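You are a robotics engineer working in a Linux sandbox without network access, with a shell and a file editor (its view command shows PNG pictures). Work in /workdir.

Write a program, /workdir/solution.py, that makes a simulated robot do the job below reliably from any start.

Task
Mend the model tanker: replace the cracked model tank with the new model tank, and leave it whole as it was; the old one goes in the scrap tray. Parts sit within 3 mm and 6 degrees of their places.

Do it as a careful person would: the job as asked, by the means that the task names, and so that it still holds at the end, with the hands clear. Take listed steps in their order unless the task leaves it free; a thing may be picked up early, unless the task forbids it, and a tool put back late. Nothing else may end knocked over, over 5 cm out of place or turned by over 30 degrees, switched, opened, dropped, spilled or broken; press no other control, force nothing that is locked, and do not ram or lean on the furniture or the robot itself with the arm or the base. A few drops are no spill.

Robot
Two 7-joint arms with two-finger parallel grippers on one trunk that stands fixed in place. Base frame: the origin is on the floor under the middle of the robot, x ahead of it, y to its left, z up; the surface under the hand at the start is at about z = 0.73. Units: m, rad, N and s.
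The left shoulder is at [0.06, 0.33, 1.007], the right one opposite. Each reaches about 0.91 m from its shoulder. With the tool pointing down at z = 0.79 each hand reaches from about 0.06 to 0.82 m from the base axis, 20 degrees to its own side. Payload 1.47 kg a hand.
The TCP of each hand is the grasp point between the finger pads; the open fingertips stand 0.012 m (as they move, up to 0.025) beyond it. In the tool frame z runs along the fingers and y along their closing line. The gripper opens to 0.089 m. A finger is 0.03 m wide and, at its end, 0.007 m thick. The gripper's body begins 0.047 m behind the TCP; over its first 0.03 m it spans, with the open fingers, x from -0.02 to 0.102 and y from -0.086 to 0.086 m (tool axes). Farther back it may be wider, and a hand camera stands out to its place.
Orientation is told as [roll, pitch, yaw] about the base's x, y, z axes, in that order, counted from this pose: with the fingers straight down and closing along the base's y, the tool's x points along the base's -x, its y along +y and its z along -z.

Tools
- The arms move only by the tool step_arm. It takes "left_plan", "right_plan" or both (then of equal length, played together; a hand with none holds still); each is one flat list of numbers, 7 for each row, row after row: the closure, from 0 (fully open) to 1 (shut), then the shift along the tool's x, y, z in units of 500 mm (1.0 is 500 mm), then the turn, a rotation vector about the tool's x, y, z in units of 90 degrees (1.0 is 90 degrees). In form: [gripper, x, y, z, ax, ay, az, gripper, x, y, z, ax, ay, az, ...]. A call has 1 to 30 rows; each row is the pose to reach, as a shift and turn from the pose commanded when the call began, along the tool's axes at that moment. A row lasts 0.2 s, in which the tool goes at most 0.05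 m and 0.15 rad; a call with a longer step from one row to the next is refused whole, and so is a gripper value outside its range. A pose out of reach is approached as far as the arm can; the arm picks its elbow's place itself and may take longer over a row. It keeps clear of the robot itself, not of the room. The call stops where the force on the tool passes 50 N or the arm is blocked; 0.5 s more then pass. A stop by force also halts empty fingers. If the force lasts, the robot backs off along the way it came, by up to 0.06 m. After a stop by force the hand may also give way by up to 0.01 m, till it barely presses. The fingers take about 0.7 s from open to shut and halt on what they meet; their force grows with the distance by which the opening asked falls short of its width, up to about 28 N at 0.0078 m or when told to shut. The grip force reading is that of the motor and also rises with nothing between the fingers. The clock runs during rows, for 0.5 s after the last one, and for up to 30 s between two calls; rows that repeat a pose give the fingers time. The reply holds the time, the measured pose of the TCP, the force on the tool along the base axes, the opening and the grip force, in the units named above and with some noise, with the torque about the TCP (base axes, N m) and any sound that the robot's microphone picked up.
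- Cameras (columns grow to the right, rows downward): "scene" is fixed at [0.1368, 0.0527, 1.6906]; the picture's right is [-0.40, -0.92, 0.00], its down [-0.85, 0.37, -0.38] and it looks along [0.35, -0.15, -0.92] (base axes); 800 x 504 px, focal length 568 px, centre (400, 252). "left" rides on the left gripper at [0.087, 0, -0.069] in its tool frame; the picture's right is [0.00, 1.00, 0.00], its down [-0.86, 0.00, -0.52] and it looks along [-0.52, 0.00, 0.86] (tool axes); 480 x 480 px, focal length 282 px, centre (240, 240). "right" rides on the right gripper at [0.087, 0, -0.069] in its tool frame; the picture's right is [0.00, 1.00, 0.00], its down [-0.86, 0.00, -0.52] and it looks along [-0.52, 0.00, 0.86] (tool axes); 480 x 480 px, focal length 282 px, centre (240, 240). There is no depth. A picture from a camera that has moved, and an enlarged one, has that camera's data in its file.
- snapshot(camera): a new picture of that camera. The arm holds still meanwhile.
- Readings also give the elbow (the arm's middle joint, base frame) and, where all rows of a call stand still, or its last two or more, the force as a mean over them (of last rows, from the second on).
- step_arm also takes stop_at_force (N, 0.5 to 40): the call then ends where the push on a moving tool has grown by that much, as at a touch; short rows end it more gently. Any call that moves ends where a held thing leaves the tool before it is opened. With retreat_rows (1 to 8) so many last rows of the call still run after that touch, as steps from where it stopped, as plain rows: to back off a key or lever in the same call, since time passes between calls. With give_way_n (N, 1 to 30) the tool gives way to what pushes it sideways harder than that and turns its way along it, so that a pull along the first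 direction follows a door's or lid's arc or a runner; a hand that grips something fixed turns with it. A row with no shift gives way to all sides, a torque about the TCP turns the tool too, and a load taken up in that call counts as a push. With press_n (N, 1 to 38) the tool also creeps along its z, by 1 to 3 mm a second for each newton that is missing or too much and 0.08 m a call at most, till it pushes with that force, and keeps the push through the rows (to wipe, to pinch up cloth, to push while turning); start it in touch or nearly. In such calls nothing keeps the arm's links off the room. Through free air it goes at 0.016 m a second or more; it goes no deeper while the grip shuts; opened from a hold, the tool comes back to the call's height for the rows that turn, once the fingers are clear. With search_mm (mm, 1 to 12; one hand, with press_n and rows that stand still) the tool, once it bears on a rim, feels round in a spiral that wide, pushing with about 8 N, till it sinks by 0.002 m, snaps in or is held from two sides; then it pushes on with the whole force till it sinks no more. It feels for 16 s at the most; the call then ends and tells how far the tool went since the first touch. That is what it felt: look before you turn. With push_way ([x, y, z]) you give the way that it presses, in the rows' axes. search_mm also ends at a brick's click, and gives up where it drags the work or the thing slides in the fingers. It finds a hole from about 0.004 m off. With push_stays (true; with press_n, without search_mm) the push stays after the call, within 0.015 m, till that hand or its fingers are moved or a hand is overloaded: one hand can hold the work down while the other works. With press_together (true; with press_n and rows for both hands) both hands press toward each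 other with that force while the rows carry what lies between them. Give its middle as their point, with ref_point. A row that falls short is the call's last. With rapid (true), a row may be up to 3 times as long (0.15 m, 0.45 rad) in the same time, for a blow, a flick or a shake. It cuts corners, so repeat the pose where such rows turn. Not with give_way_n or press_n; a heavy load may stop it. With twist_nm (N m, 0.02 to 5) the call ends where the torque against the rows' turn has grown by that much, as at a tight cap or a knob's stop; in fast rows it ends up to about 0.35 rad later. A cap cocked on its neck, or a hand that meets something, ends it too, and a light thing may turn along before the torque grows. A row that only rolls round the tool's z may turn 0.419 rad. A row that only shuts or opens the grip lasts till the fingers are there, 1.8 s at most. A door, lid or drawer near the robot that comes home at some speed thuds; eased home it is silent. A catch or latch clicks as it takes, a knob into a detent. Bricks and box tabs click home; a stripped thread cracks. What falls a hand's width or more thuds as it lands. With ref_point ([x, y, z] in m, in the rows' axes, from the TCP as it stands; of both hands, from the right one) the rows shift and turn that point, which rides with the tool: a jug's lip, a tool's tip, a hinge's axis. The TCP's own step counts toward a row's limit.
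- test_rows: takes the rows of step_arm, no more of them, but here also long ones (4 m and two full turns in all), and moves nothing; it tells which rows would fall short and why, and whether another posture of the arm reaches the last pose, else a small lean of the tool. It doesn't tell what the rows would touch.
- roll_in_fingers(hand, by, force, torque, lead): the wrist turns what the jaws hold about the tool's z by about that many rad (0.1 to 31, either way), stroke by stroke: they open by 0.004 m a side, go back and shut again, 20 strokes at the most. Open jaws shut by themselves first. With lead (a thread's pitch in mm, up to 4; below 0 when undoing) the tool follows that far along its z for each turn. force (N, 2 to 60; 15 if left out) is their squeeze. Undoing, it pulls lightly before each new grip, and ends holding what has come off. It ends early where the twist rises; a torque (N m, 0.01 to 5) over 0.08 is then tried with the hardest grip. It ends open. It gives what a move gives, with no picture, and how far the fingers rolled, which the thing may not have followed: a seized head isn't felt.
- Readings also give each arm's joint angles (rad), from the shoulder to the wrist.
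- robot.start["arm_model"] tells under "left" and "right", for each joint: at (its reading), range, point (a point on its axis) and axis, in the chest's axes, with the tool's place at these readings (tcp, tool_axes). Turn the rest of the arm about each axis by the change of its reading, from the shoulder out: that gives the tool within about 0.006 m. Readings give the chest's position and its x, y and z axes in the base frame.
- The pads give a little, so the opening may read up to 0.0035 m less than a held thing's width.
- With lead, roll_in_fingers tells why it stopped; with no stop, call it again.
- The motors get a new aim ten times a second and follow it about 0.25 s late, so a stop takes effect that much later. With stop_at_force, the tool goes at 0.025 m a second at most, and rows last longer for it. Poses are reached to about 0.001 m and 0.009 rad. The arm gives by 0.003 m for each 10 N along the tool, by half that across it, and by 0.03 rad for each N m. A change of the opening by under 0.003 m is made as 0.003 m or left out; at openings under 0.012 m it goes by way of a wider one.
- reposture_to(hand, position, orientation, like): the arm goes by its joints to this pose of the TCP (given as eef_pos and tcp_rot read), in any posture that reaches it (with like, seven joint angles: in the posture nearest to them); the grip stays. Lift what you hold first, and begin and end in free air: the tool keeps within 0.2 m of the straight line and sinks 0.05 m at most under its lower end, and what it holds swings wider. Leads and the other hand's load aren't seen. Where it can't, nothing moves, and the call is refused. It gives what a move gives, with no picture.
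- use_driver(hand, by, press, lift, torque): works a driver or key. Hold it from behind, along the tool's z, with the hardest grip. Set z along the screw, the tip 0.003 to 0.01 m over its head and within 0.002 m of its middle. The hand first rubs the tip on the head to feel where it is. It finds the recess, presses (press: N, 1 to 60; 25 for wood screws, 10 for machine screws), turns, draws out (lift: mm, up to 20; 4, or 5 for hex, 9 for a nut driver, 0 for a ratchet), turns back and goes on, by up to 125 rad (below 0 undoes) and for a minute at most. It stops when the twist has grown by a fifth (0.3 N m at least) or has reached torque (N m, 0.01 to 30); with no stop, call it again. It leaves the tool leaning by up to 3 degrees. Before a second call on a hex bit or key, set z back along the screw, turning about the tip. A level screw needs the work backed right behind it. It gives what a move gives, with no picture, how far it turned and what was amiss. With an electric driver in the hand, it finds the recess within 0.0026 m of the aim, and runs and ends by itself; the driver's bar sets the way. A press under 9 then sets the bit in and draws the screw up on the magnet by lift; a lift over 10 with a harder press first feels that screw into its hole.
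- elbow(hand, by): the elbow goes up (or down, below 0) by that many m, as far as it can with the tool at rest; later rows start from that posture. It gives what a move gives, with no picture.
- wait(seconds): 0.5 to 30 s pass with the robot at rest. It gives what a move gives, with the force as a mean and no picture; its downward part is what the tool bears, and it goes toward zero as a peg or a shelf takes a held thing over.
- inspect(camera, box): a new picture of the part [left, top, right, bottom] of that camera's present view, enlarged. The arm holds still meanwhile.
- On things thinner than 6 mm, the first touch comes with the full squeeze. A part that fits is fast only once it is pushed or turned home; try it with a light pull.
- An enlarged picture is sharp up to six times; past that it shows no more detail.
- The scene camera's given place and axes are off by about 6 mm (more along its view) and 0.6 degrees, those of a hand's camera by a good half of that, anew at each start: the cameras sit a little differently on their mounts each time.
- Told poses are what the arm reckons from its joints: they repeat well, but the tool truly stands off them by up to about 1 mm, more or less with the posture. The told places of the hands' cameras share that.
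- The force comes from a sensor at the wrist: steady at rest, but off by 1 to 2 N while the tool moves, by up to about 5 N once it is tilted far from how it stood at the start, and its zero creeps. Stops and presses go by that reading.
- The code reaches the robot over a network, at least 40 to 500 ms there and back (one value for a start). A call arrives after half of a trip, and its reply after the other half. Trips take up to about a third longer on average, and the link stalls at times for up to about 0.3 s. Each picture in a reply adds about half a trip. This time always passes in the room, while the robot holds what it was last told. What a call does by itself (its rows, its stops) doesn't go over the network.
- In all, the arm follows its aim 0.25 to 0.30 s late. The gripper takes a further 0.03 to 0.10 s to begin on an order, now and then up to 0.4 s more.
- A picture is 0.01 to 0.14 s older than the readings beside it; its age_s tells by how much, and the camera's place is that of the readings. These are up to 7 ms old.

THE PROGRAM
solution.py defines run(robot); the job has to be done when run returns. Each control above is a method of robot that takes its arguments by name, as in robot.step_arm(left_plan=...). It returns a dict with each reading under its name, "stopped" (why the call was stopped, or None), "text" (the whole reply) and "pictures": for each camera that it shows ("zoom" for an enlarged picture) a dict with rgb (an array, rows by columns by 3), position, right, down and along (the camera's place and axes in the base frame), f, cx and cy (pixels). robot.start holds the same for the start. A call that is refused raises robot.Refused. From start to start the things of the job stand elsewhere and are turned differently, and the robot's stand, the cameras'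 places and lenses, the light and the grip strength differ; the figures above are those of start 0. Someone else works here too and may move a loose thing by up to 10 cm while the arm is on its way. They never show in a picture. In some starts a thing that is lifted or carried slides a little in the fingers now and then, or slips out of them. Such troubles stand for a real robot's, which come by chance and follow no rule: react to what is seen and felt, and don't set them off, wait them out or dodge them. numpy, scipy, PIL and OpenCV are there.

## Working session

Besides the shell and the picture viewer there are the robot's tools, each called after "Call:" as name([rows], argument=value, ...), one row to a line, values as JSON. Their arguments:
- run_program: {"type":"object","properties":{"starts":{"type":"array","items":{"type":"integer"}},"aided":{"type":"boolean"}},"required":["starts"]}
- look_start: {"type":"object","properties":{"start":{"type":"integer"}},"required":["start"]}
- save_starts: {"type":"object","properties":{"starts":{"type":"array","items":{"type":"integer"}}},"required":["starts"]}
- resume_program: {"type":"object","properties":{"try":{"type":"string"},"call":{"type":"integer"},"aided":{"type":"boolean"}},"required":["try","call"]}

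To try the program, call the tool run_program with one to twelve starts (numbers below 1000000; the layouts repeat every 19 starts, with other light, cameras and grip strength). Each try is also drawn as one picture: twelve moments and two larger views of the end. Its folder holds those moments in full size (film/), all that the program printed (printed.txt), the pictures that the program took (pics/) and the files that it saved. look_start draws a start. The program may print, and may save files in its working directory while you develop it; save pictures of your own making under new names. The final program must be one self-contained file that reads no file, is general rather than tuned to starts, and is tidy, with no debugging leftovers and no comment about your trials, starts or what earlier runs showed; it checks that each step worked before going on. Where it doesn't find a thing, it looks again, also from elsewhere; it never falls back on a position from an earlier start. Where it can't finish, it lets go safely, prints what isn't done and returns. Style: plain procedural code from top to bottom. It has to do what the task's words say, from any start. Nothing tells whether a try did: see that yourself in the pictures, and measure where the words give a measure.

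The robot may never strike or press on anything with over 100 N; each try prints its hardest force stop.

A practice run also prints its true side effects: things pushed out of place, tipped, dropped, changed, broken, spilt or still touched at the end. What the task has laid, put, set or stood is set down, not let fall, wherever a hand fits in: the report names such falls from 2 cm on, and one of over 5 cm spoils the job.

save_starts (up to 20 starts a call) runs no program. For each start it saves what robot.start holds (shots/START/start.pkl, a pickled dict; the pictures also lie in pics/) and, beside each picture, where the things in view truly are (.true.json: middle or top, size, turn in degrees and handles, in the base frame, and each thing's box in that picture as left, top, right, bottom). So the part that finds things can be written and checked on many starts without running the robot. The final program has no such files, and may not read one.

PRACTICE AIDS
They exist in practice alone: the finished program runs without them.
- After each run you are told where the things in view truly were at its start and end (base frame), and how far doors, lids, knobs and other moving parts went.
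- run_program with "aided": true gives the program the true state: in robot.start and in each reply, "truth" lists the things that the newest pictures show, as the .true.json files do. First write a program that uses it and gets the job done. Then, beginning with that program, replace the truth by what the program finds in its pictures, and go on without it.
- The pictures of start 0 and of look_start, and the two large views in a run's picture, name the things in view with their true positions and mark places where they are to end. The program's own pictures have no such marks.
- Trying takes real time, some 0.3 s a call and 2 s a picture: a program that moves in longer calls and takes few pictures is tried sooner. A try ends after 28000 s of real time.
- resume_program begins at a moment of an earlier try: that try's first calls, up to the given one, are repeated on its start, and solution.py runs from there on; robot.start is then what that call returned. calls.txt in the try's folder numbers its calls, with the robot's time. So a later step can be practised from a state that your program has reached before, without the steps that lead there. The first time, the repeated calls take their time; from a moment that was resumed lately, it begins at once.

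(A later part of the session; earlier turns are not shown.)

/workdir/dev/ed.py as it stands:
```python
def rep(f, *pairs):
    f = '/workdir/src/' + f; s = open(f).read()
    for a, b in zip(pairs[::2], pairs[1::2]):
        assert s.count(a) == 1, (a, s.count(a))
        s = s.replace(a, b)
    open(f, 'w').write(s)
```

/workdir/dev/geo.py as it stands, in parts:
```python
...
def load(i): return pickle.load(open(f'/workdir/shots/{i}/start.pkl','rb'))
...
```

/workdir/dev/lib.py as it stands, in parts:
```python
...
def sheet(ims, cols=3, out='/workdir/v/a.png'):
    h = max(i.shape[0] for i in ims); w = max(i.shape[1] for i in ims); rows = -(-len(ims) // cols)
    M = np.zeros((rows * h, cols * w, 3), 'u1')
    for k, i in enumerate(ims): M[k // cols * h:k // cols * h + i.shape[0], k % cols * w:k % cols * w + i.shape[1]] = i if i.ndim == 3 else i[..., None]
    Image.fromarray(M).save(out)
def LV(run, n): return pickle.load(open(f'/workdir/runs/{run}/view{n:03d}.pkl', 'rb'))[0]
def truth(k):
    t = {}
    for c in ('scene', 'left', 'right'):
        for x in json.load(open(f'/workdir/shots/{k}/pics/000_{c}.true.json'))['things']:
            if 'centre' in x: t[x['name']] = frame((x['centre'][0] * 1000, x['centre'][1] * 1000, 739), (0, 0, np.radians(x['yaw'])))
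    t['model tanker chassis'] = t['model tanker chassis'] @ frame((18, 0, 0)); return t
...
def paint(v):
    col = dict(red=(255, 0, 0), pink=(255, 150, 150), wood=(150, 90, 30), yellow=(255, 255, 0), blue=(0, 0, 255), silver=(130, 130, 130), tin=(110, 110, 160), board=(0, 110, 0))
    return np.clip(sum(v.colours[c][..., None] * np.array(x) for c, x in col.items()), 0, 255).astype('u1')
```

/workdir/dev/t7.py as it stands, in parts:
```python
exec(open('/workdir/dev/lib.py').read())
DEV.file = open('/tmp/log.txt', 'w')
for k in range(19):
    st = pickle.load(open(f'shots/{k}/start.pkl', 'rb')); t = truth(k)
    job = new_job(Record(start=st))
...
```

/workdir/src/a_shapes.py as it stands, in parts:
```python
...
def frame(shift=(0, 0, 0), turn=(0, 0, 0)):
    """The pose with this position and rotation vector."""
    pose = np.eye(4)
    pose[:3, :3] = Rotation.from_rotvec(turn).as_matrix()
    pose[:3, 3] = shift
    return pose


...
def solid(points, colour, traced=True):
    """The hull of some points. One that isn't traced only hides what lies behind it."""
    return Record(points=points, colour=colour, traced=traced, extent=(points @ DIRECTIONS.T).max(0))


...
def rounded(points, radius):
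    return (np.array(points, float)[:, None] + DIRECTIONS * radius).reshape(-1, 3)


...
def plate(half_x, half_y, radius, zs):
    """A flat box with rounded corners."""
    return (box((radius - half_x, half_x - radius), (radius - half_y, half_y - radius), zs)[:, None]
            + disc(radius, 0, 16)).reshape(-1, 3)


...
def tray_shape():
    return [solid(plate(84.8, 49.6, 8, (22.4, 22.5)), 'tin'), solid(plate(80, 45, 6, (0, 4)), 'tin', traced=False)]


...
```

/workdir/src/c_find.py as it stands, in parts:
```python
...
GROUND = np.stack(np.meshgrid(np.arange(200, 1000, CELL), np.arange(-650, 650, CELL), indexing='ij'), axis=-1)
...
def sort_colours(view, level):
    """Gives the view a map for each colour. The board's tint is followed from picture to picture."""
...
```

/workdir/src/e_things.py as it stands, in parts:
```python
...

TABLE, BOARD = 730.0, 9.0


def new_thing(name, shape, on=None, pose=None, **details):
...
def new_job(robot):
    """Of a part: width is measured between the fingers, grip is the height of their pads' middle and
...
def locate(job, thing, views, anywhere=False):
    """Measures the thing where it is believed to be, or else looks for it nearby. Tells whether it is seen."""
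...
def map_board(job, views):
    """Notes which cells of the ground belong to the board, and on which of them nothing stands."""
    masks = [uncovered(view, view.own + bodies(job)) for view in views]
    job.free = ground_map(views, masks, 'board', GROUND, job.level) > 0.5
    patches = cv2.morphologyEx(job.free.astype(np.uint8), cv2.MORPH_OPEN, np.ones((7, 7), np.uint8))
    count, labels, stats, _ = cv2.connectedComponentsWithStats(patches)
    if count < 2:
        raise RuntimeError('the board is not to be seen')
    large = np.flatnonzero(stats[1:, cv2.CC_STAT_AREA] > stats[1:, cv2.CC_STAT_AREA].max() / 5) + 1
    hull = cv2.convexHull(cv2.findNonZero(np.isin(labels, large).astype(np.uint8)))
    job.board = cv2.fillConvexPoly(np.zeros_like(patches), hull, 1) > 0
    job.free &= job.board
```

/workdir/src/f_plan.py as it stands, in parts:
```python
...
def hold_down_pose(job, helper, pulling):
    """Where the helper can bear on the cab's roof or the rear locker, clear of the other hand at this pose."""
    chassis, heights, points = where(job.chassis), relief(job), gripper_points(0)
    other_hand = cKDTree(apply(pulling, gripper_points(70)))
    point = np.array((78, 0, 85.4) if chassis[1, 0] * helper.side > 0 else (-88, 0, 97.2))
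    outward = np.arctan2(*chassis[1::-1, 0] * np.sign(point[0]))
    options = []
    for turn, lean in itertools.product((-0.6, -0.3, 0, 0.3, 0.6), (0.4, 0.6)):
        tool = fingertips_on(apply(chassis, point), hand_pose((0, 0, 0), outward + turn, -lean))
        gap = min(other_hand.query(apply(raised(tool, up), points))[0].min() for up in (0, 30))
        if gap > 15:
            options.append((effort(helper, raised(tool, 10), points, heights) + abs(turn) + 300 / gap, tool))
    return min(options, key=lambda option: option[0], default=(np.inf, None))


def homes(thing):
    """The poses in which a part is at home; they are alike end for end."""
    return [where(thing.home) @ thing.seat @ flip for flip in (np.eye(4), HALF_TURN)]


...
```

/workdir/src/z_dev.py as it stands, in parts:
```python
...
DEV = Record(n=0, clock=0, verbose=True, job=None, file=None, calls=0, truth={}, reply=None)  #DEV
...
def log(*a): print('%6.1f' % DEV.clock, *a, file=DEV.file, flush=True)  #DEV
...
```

View /workdir/v/a.png

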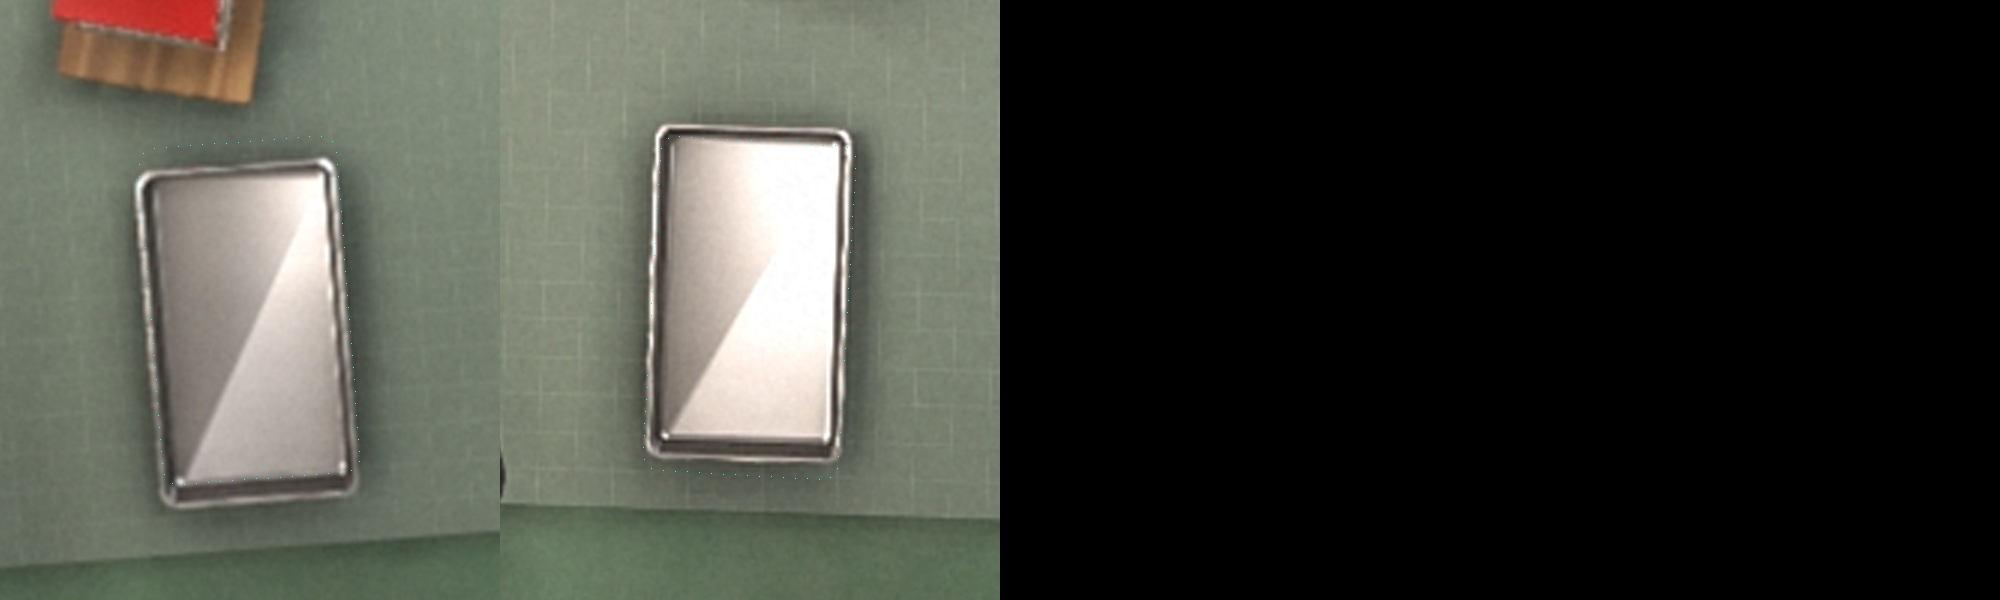

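```bash
cd /workdir; python - <<'E'
exec(open('dev/ed.py').read())
rep('a_shapes.py', """    return [solid(plate(84.8, 49.6, 8, (22.4, 22.5)), 'tin'), solid(plate(80, 45, 6, (0, 4)), 'tin', traced=False)]
""", """    rim = [(-79, 48.2, 22.4), (79, 48.2, 22.4)], [(83.2, -44, 22.4), (83.2, 44, 22.4)]
    return ([solid(rounded(bar, 1.6) * (side, side, 1), 'tin') for bar in rim for side in (1, -1)]
            + [solid(plate(80, 45, 6, (0, 4)), 'tin', traced=False)])
""")
rep('e_things.py', """    patches = cv2.morphologyEx(job.free.astype(np.uint8), cv2.MORPH_OPEN, np.ones((7, 7), np.uint8))
    count, labels, stats, _ = cv2.connectedComponentsWithStats(patches)
    if count < 2:
        raise RuntimeError('the board is not to be seen')
    large = np.flatnonzero(stats[1:, cv2.CC_STAT_AREA] > stats[1:, cv2.CC_STAT_AREA].max() / 5) + 1
    hull = cv2.convexHull(cv2.findNonZero(np.isin(labels, large).astype(np.uint8)))
    job.board = cv2.fillConvexPoly(np.zeros_like(patches), hull, 1) > 0
    job.free &= job.board
""", """    options = []
    for yaw in np.radians(np.arange(-20, 21)):
        axes = frame(turn=(0, 0, yaw))[:2, :2]
        pattern = (abs((GROUND - GROUND[100, 162]) @ axes) < BOARD_SIZE / 2).all(2).astype(np.float32)
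        shares = cv2.filter2D(job.free.astype(np.float32), -1, pattern / pattern.sum(), borderType=cv2.BORDER_CONSTANT)
        options.append((shares.max(), GROUND.reshape(-1, 2)[shares.argmax()], axes))
    share, middle, axes = max(options, key=lambda option: option[0])
    log('board %.2f' % share, middle, np.degrees(np.arcsin(axes[1, 0])).round())  #DEV
    if share < 0.3:
        raise RuntimeError('the board is not to be seen')
    job.board = (abs((GROUND - middle) @ axes) < BOARD_SIZE / 2).all(2)
    job.free &= job.board
""", "TABLE, BOARD = 730.0, 9.0\n", "TABLE, BOARD = 730.0, 9.0\nBOARD_SIZE = np.array([320, 760])\n")
E
cat > dev/t8.py <<'E'
exec(open('/workdir/dev/lib.py').read())
DEV.file = open('/tmp/log.txt', 'w')
runs = sorted(glob.glob('runs/01[678]_*'))
if len(sys.argv) > 1: runs = runs[int(sys.argv[1])::2]
for r in runs:
    k = int(r.split('start')[1]); r = r[5:]
    st = pickle.load(open(f'shots/{k}/start.pkl', 'rb')); job = new_job(Record(start=st)); t0 = time.time()
    views = [LV(r, n) for n in (2, 3)]
    for v in views: v.rgb = v.rgb.astype('f4'); v.arm.tint = None; sort_colours(v, 739)
    T = [x for c in ('scene', 'left', 'right') for x in json.load(open(f'/workdir/shots/{k}/pics/000_{c}.true.json'))['things']]; DEV.truth = T
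    n0 = DEV.file.tell(); map_board(job, views)
    for thing in job.things:
        if thing.on is None: locate(job, thing, views, anywhere=True)
    b = [x for x in T if 'board' in x['name'] and 'centre' in x]
    L = open('/tmp/log.txt').read()[n0:].split('\n')
    print(r, '%.1fs' % (time.time() - t0), [l[13:] for l in L if 'board' in l], b and (b[0]['centre'][:2], b[0]['yaw'] + 90), *[re.sub(r'\[.*ERR|tilt.*', '', l[14:]) for l in L if 'locate' in l])
E
python dev/t8.py
```

```text
016_start12 1.8s ['0.64 [ 700. -122.] 0.0'] ([0.703, -0.124], 0.0) chassis 0.58  [-1.4  1.5 -0.3] yaw 0.5  scrap tray 0.78  [-1.9  1.8 -0.3] yaw 0.1  new tank 0.70  [-0.9  0.8 -0.6] yaw 0.7 
016_start13 1.8s ['0.72 [532. -46.] -2.0'] ([0.53, -0.044], -2.0) chassis 0.63  [-0.1 -0.3  1. ] yaw 0.6  scrap tray 0.63  [0.8 0.4 1. ] yaw 0.1  new tank 0.78  [ 0.2 -1.1  1.1] yaw -0.6 
017_start0 1.8s ['0.68 [500. -18.] -1.0'] ([0.501, -0.019], -1.0) chassis 0.43  [-0.5  0.2  1.2] yaw 0.0  scrap tray 0.68  [-1.8  0.7  0.7] yaw -0.1  new tank 0.88  [-0.4  0.1  0.4] yaw 0.0 
017_start1 1.7s ['0.73 [572. -66.] 0.0'] ([0.575, -0.068], -1.0) chassis 0.51  [0.6 0.9 1.1] yaw -0.4  scrap tray 0.89  [-0.1  1.9  1.1] yaw 0.4  new tank 0.92  [-0.2 -1.   0.3] yaw 0.0 
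017_start2 1.9s ['0.71 [520.  30.] -1.0'] ([0.519, 0.03], -1.0) chassis 0.63  [-0.  -2.2  0.3] yaw 0.1  scrap tray 0.60  [-0.3  1.1 -0. ] yaw 0.2  new tank 0.88  [ 0.1 -0.5  0.5] yaw -0.1 
017_start3 1.8s ['0.72 [508.  66.] -7.0'] ([0.51, 0.068], -7.0) chassis 0.47  [-0.3 -0.   0.6] yaw 0.1  scrap tray 0.69  [-1.  -0.3  1.2] yaw 0.2  new tank 0.74  [-0.8 -0.4  1. ] yaw 0.5 
017_start4 1.8s ['0.70 [508. -58.] -3.0'] ([0.508, -0.057], -3.0) chassis 0.61  [-0.  -1.6  0.2] yaw -0.2  scrap tray 0.69  [-0.6 -0.8  0.6] yaw 0.5  new tank 0.86  [-0.3 -0.3 -0.4] yaw 0.3 
017_start5 1.8s ['0.73 [556.  10.] -2.0'] ([0.555, 0.011], -2.0) chassis 0.52  [ 0.  -2.1  0.9] yaw -0.1  scrap tray 0.66  [ 0.2 -2.1  0.8] yaw 0.2  new tank 0.59  [-0.4  0.3  3.1] yaw 0.3 
017_start6 1.9s ['0.65 [644.   6.] 1.0'] ([0.644, 0.007], 1.0) chassis 0.43  [-0.6 -2.   1.8] yaw 0.0  scrap tray 0.83  [0.7 3.  1. ] yaw -0.1  new tank 0.62  [ 0.5 -2.   0.1] yaw -0.4 
017_start7 1.9s ['0.68 [640. -90.] 2.0'] [] chassis 0.52  [-0.   1.7 -0.7] yaw 0.1  scrap tray 0.89  [-0.2  1.2  0.8] yaw 0.8  new tank 0.65  [ 0.1 -1.4  0.6] yaw 2.0 
018_start10 1.8s ['0.67 [468.  26.] -1.0'] ([0.467, 0.027], -1.0) chassis 0.63  [-0.7 -0.2  0.5] yaw 0.0  scrap tray 0.72  [-0.2  0.5  0.8] yaw -0.1  new tank 0.74  [-1.1  0.1  0.6] yaw 0.9 
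018_start11 1.8s ['0.73 [564.  14.] 2.0'] ([0.563, 0.014], 2.0) chassis 0.56  [-0.4 -1.2 -0.3] yaw -0.1  scrap tray 0.71  [-0.   2.2  1. ] yaw 0.4  new tank 0.76  [ 0.3 -0.4  0.5] yaw 0.2 
018_start14 1.9s ['0.71 [576.  -2.] -4.0'] ([0.577, -0.003], -4.0) chassis 0.62  [ 0.  -1.8  0.6] yaw 0.2  scrap tray 0.91  [-0.1  0.5  0.7] yaw 0.6  new tank 0.85  [-0.  -0.6  0.2] yaw 0.6 
018_start15 2.0s ['0.73 [564. -18.] 1.0'] ([0.565, -0.021], 1.0) chassis 0.61  [-0.4 -0.1  1.5] yaw -0.1  scrap tray 0.90  [0.7 1.2 0.9] yaw 0.2  new tank 0.83  [ 1.1 -0.2  0.9] yaw -0.5 
018_start16 1.8s ['0.69 [512. -46.] 1.0'] ([0.511, -0.047], 1.0) chassis 0.59  [-0.3  0.8  2.3] yaw -0.2  scrap tray 0.69  [-1.1  1.8  1.1] yaw 0.6  new tank 0.75  [-0.5 -0.3  0.8] yaw 0.1 
018_start17 2.1s ['0.68 [664.  -2.] 6.0'] ([0.664, -0.002], 6.0) chassis 0.59  [ 0.1 -0.5  2.4] yaw -0.2  scrap tray 0.87  [-0.2  1.4  0.9] yaw 0.0  new tank 0.70  [ 0.5 -1.5  1. ] yaw 0.3 
018_start18 1.9s ['0.72 [508. -90.] 3.0'] ([0.508, -0.089], 3.0) chassis 0.64  [-0.1 -0.9  1.6] yaw -0.1  scrap tray 0.69  [0.7 0.9 0.6] yaw 0.4  new tank 0.85  [ 0.7 -0.4  0.9] yaw -0.4 
018_start19 1.9s ['0.68 [500. -18.] -1.0'] ([0.501, -0.019], -1.0) chassis 0.45  [-0.6 -2.3  0.1] yaw 0.3  scrap tray 0.74  [-0.4  0.9  0.7] yaw 0.1  new tank 0.96  [-1.1 -0.9 -0. ] yaw -0.1 
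018_start6 2.0s ['0.65 [644.   6.] 1.0'] ([0.644, 0.007], 1.0) chassis 0.46  [-0.4 -1.9  1.3] yaw 0.0  scrap tray 0.85  [0.2 2.8 1. ] yaw 0.1  new tank 0.62  [ 0.5 -1.6 -0.1] yaw -0.4 
018_start7 2.0s ['0.68 [640. -90.] 2.0'] [] chassis 0.51  [-0.2  1.1 -1.1] yaw 0.1  scrap tray 0.88  [-0.6  0.9  0.4] yaw 0.7  new tank 0.61  [ 0.1 -2.6  0.3] yaw 0.1 
018_start8 1.9s ['0.75 [ 560. -142.] 3.0'] ([0.559, -0.142], 3.0) chassis 0.67  [-1.  -0.3  1.7] yaw -0.4  scrap tray 0.81  [-0.4  1.   1.3] yaw 0.3  new tank 0.72  [-0.8 -0.8  0.7] yaw -0.1 
018_start9 1.7s ['0.72 [528. -34.] 5.0'] ([0.524, -0.032], 4.0) chassis 0.52  [ 1.1  4.3 -0.5] yaw -0.1  scrap tray 0.75  [2.3 1.8 0.9] yaw 0.4  new tank 0.81  [-0.1 -0.8  0.2] yaw 0.0 
```

```bash
cd /workdir; grep "judge chassis" /tmp/log.txt | head -24 | cut -c8-; cat runs/01[678]*/log.txt | grep locate | awk '{n=$3" "$4; s=($3=="chassis"||$3=="ladder")?$4:$5; if($3=="chassis"||$3=="ladder")n=$3; print n, s}' | python -c "
import sys,collections,numpy as np
d=collections.defaultdict(list)
for l in sys.stdin:
    w=l.split(); d[' '.join(w[:-1])].append(float(w[-1]))
for k,v in d.items(): print(k,len(v),np.percentile(v,[0,2,5,10,25,50,90]).round(2))
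"
```

```text
   judge chassis 0.66 0.85 at [ 715.  -160.4  738.3  -85.5    0. ] moved [-1.33  3.12 -0.71  0.03 -0.01 -0.53]
   judge chassis 0.38 0.77 at [ 725.4 -160.1  738.9  -79.9    0. ] moved [ 1.65 -2.96 -0.05  0.02 -0.02  0.06]
   judge chassis 0.27 0.63 at [ 690.9 -161.5  738.6  -99.4    0. ] moved [ 2.95  3.48 -0.4   0.   -0.01  0.56]
   judge chassis 0.72 0.83 at [541.8 -32.3 739.5 -90.4   0.1] moved [-1.72 -2.2   0.54 -0.02  0.04 -0.41]
   judge chassis 0.30 0.60 at [554.1 -31.  739.7 -84.    0. ] moved [-0.05 -5.95  0.68  0.02  0.01 -3.96]
   judge chassis 0.44 0.43 at [544.8 178.2 739.7  88.7   0. ] moved [ 0.21 -0.84  0.67  0.02  0.01 -1.29]
   judge chassis 0.51 0.81 at [420.4   2.1 739.8 -87.    0.1] moved [-0.46 -3.53  0.85 -0.02 -0.05 -2.  ]
   judge chassis 0.30 0.54 at [403.8   3.3 739.7 -93.1   0. ] moved [-0.94 -4.34  0.72  0.    0.    1.94]
   judge chassis 0.33 0.59 at [433.    2.9 739.6 -79.    0. ] moved [-2.1  -6.78  0.56  0.02 -0.01  1.04]
   judge chassis 0.59 0.85 at [660.2 -73.  739.7 -91.4   0.1] moved [-0.97  0.2   0.72 -0.    0.06 -1.36]
   judge chassis 0.34 0.66 at [651.4 -74.5 740.1 -96.1   0. ] moved [-0.74  7.37  1.08 -0.01  0.01  3.91]
   judge chassis 0.36 0.63 at [675.  -75.2 738.9 -83.4   0. ] moved [ 0.27 -5.16 -0.14  0.04  0.   -3.38]
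   judge chassis 0.75 0.77 at [592.7  11.8 738.9 -90.9   0.1] moved [ 2.22  0.67 -0.08 -0.03 -0.06 -0.92]
   judge chassis 0.38 0.49 at [579.7  13.4 739.3 -96.4   0. ] moved [-0.05  3.77  0.31 -0.01 -0.01  3.65]
   judge chassis 0.33 0.46 at [612.9  14.6 738.8 -80.3   0. ] moved [-0.42  0.98 -0.25  0.01  0.   -0.34]
   judge chassis 0.39 0.40 at [596.3 234.2 738.1  89.    0. ] moved [ 8.22 -0.32 -0.91 -0.02 -0.01 -1.01]
   judge chassis 0.54 0.85 at [454.5  30.2 739.3 -99.9   0. ] moved [ 0.05 -1.48  0.25 -0.04 -0.03  0.08]
   judge chassis 0.27 0.64 at [465.1  29.5 739.3 -93.8   0. ] moved [ 0.51 -6.87  0.27  0.01  0.01 -3.84]
   judge chassis 0.69 0.85 at [461.  -47.5 738.8 -96.2   0. ] moved [-2.56  0.78 -0.24 -0.03  0.01 -1.17]
   judge chassis 0.43 0.74 at [468.2 -48.3 739.4 -92.1   0. ] moved [-1.69 -7.82  0.44  0.01 -0.01 -2.13]
   judge chassis 0.31 0.64 at [ 446.4  -44.3  739.1 -104.2    0. ] moved [-2.23  1.88  0.14 -0.   -0.01  0.76]
   judge chassis 0.61 0.82 at [476.3 131.9 739.5 -92.1   0. ] moved [-1.9  -3.65  0.46 -0.02 -0.03 -2.08]
   judge chassis 0.34 0.50 at [460.5 133.9 739.7 -96.5   0. ] moved [ 0.74 -3.39  0.68 -0.01 -0.    3.55]
   judge chassis 0.25 0.47 at [495.6 134.4 739.2 -78.7   0. ] moved [-1.15 -4.3   0.25  0.01 -0.    1.31]
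chassis 388 [0.09 0.43 0.56 0.63 0.75 0.81 0.9 ]
scrap tray 73 [0.   0.52 0.66 0.68 0.77 0.85 0.94]
new tank 76 [0.38 0.58 0.62 0.68 0.75 0.82 0.9 ]
ladder 91 [0.57 0.6  0.66 0.81 0.86 0.88 0.92]
rear strap 93 [0.16 0.19 0.24 0.47 0.58 0.62 0.7 ]
front strap 91 [0.16 0.22 0.43 0.52 0.58 0.61 0.72]
cracked tank 44 [0.38 0.48 0.78 0.82 0.86 0.87 0.9 ]
```

```bash
cd /workdir; python - <<'E'
import pickle, numpy as np
st=pickle.load(open('shots/0/start.pkl','rb'))
m=st['arm_model']['left']
for k,v in m.items(): print(k, np.round(v,3).tolist())
print(st['arm_model']['right']['range'])
E
grep -h "'left the\|left the" runs/018_start7/log.txt | cut -c1-250; grep -h "hold" runs/01[678]*/log.txt | awk '{print $3, $4, $5}' | sed 's/\[ *[-0-9. ]*$//' | python -c "
import sys,re,collections,numpy as np
d=collections.defaultdict(list)
for l in sys.stdin:
    m=re.search(r'(\w+).*?\[([\d.]+)\]',l)
    if m: d[m.group(1)].append(float(m.group(2)))
for k,v in d.items(): print(k,len(v),np.percentile(v,[0,2,5,10,25,50,90]).round(2))
"
```

```text
at [1.22, -0.252, -0.691, 2.076, -0.169, 1.266, -2.547]
range [[-3.054, 3.054], [-2.025, 2.059], [-3.054, 3.054], [-0.052, 3.159], [-3.054, 3.054], [-1.658, 3.107], [-3.054, 3.054]]
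point [[0.06, 0.33, 0.0], [0.06, 0.33, 0.0], [0.035, 0.398, 0.284], [0.08, 0.373, 0.294], [0.376, 0.188, 0.264], [0.376, 0.188, 0.264], [0.439, 0.145, 0.167]]
axis [[0.0, 0.0, -1.0], [0.939, 0.344, 0.0], [0.086, -0.234, -0.968], [0.512, 0.844, -0.159], [-0.79, 0.535, 0.301], [0.561, 0.828, 0.002], [-0.001, -0.002, 1.0]]
  83.2       c42 right [ 559.2 -169.7  846.8] off [ 4.1  0.2 67. ] F [-0.1, -0.2, 0.1] open 0.0 elb -0.2541  stopped in row 1 (right hand): the held thing left the tool
 265.4       c125 right [639.5  19.5 899.4] off [-30.5  57.4   9.6] F [0.6, 0.8, -0.8] open 0.0 elb -0.236  stopped in row 8 (right hand): the held thing left the tool
ladder 56 [0.66 0.68 0.7  0.72 0.74 0.79 0.89]
rear 58 [0.5  0.55 0.61 0.64 0.72 0.78 0.87]
front 58 [0.62 0.62 0.68 0.72 0.79 0.84 0.89]
cracked 24 [0.87 0.87 0.87 0.87 0.9  0.91 0.94]
new 36 [0.71 0.77 0.8  0.82 0.85 0.88 0.94]Traceback (most recent call last):
  File "<stdin>", line 4, in <module>
    return _wrapfunc(a, 'round', decimals=decimals, out=out)
    return _wrapit(obj, method, *args, **kwds)
    result = getattr(arr, method)(*args, **kwds)
numpy._core._exceptions._UFuncOutputCastingError: Cannot cast ufunc 'multiply' output from dtype('float64') to dtype('bool') with casting rule 'same_kind'
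```

```bash
cd /workdir; python - <<'E'
exec(open('dev/lib.py').read())
ims=[];ps=[]
for run,n in (('018_start7',34),('018_start7',35),('018_start10',13),('018_start14',13)):
    v=LV(run,n); v.rgb=v.rgb.astype('f4'); sort_colours(v,739); ims.append(v.rgb.astype('u1')); ps.append(paint(v))
sheet(ims+ps,4)
E
```

```text
(no output)
```

View /workdir/v/a.png

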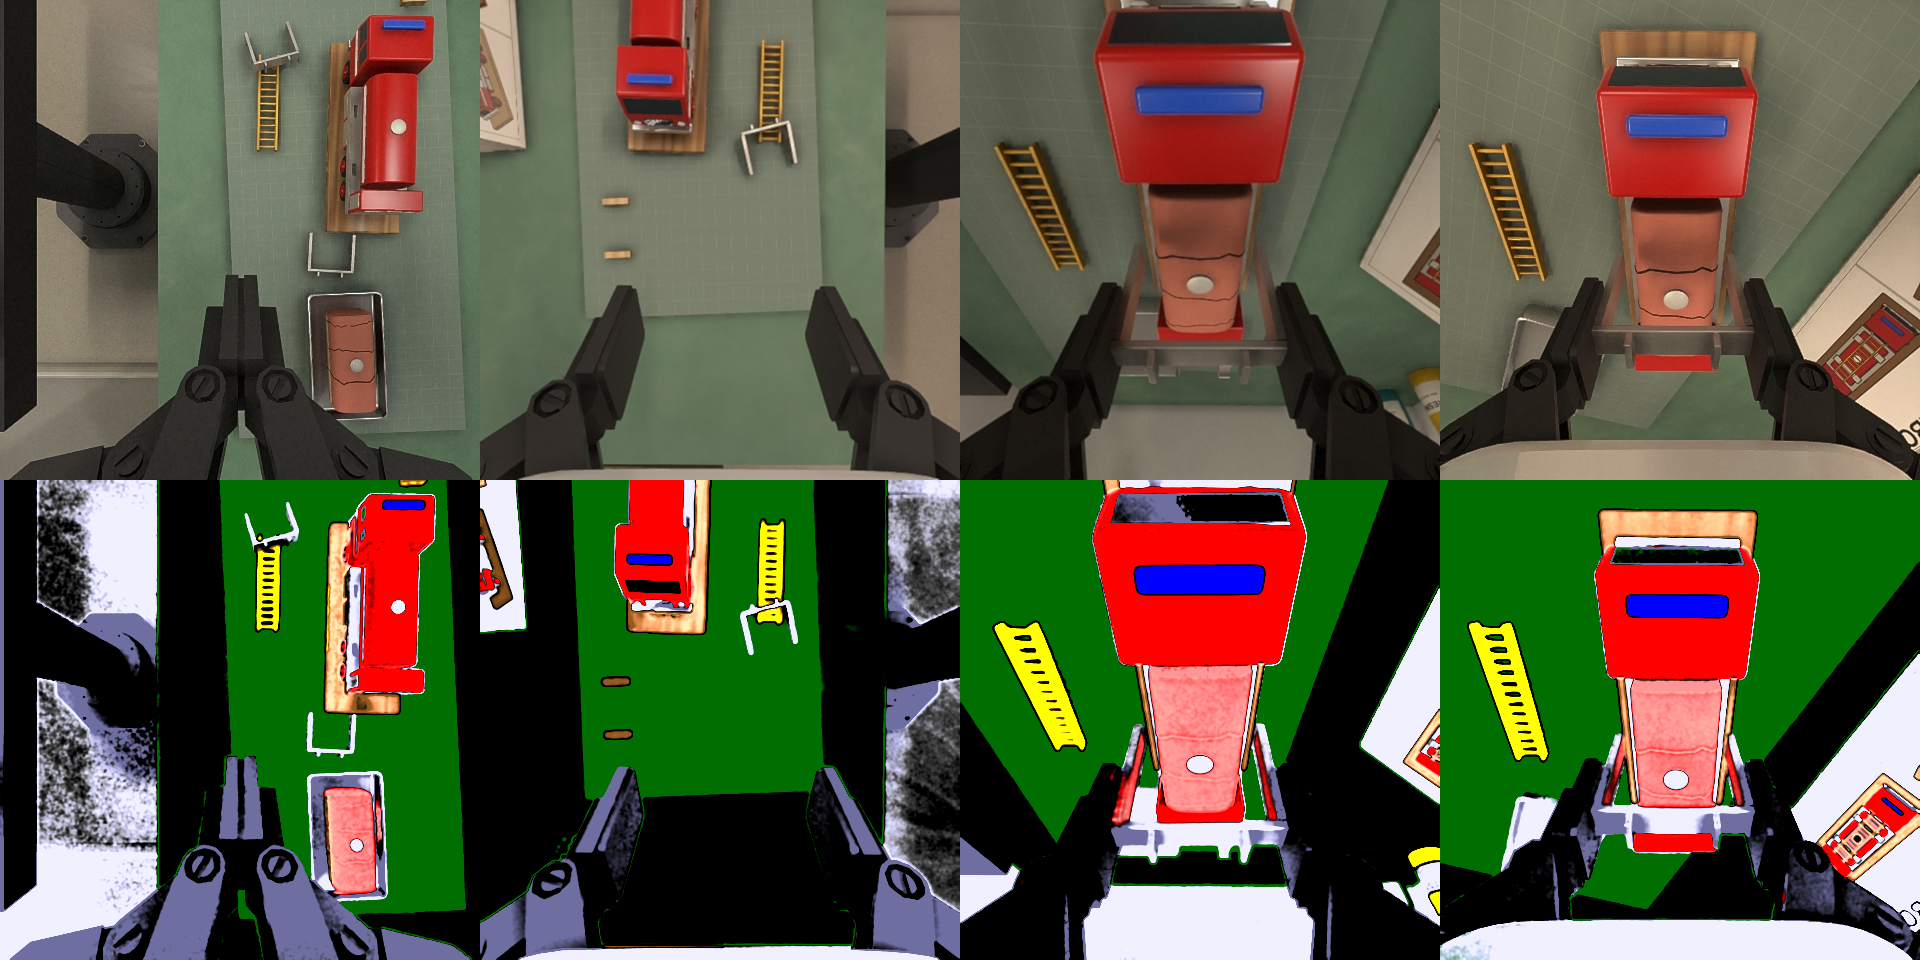

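```bash
cd /workdir; python - <<'E'
exec(open('dev/lib.py').read())
names=set()
for k in range(19):
    for c in ('scene','left','right'):
        for x in json.load(open(f'shots/{k}/pics/000_{c}.true.json'))['things']: names.add(x['name'])
print(names)
sheet([cv2.resize(np.array(Image.open(f'shots/{k}/pics/000_scene.png').convert('RGB')),None,fx=.5,fy=.5,interpolation=cv2.INTER_AREA) for k in range(1,17)],4)
E
grep -h "open" runs/018_start8/log.txt | awk '{for(i=1;i<=NF;i++) if($i=="open") print $(i+1)}' | sort -n | uniq -c | awk '{printf "%s:%s ", $2, $1}'
```

```text
{'tanker ladder', 'model tanker chassis', 'cracked model tank', 'new model tank', 'model tank strap', 'scrap tin', 'scrap tray', 'tanker project board', 'tanker leaflet'}
0.0:26 28.1:18 45.5:4 46.0:5 46.5:3 53.6:19 62.3:40 71.5:7 72.5:3 80.0:4 80.5:11 80.7:6 87.2:1 88.8:6 
```

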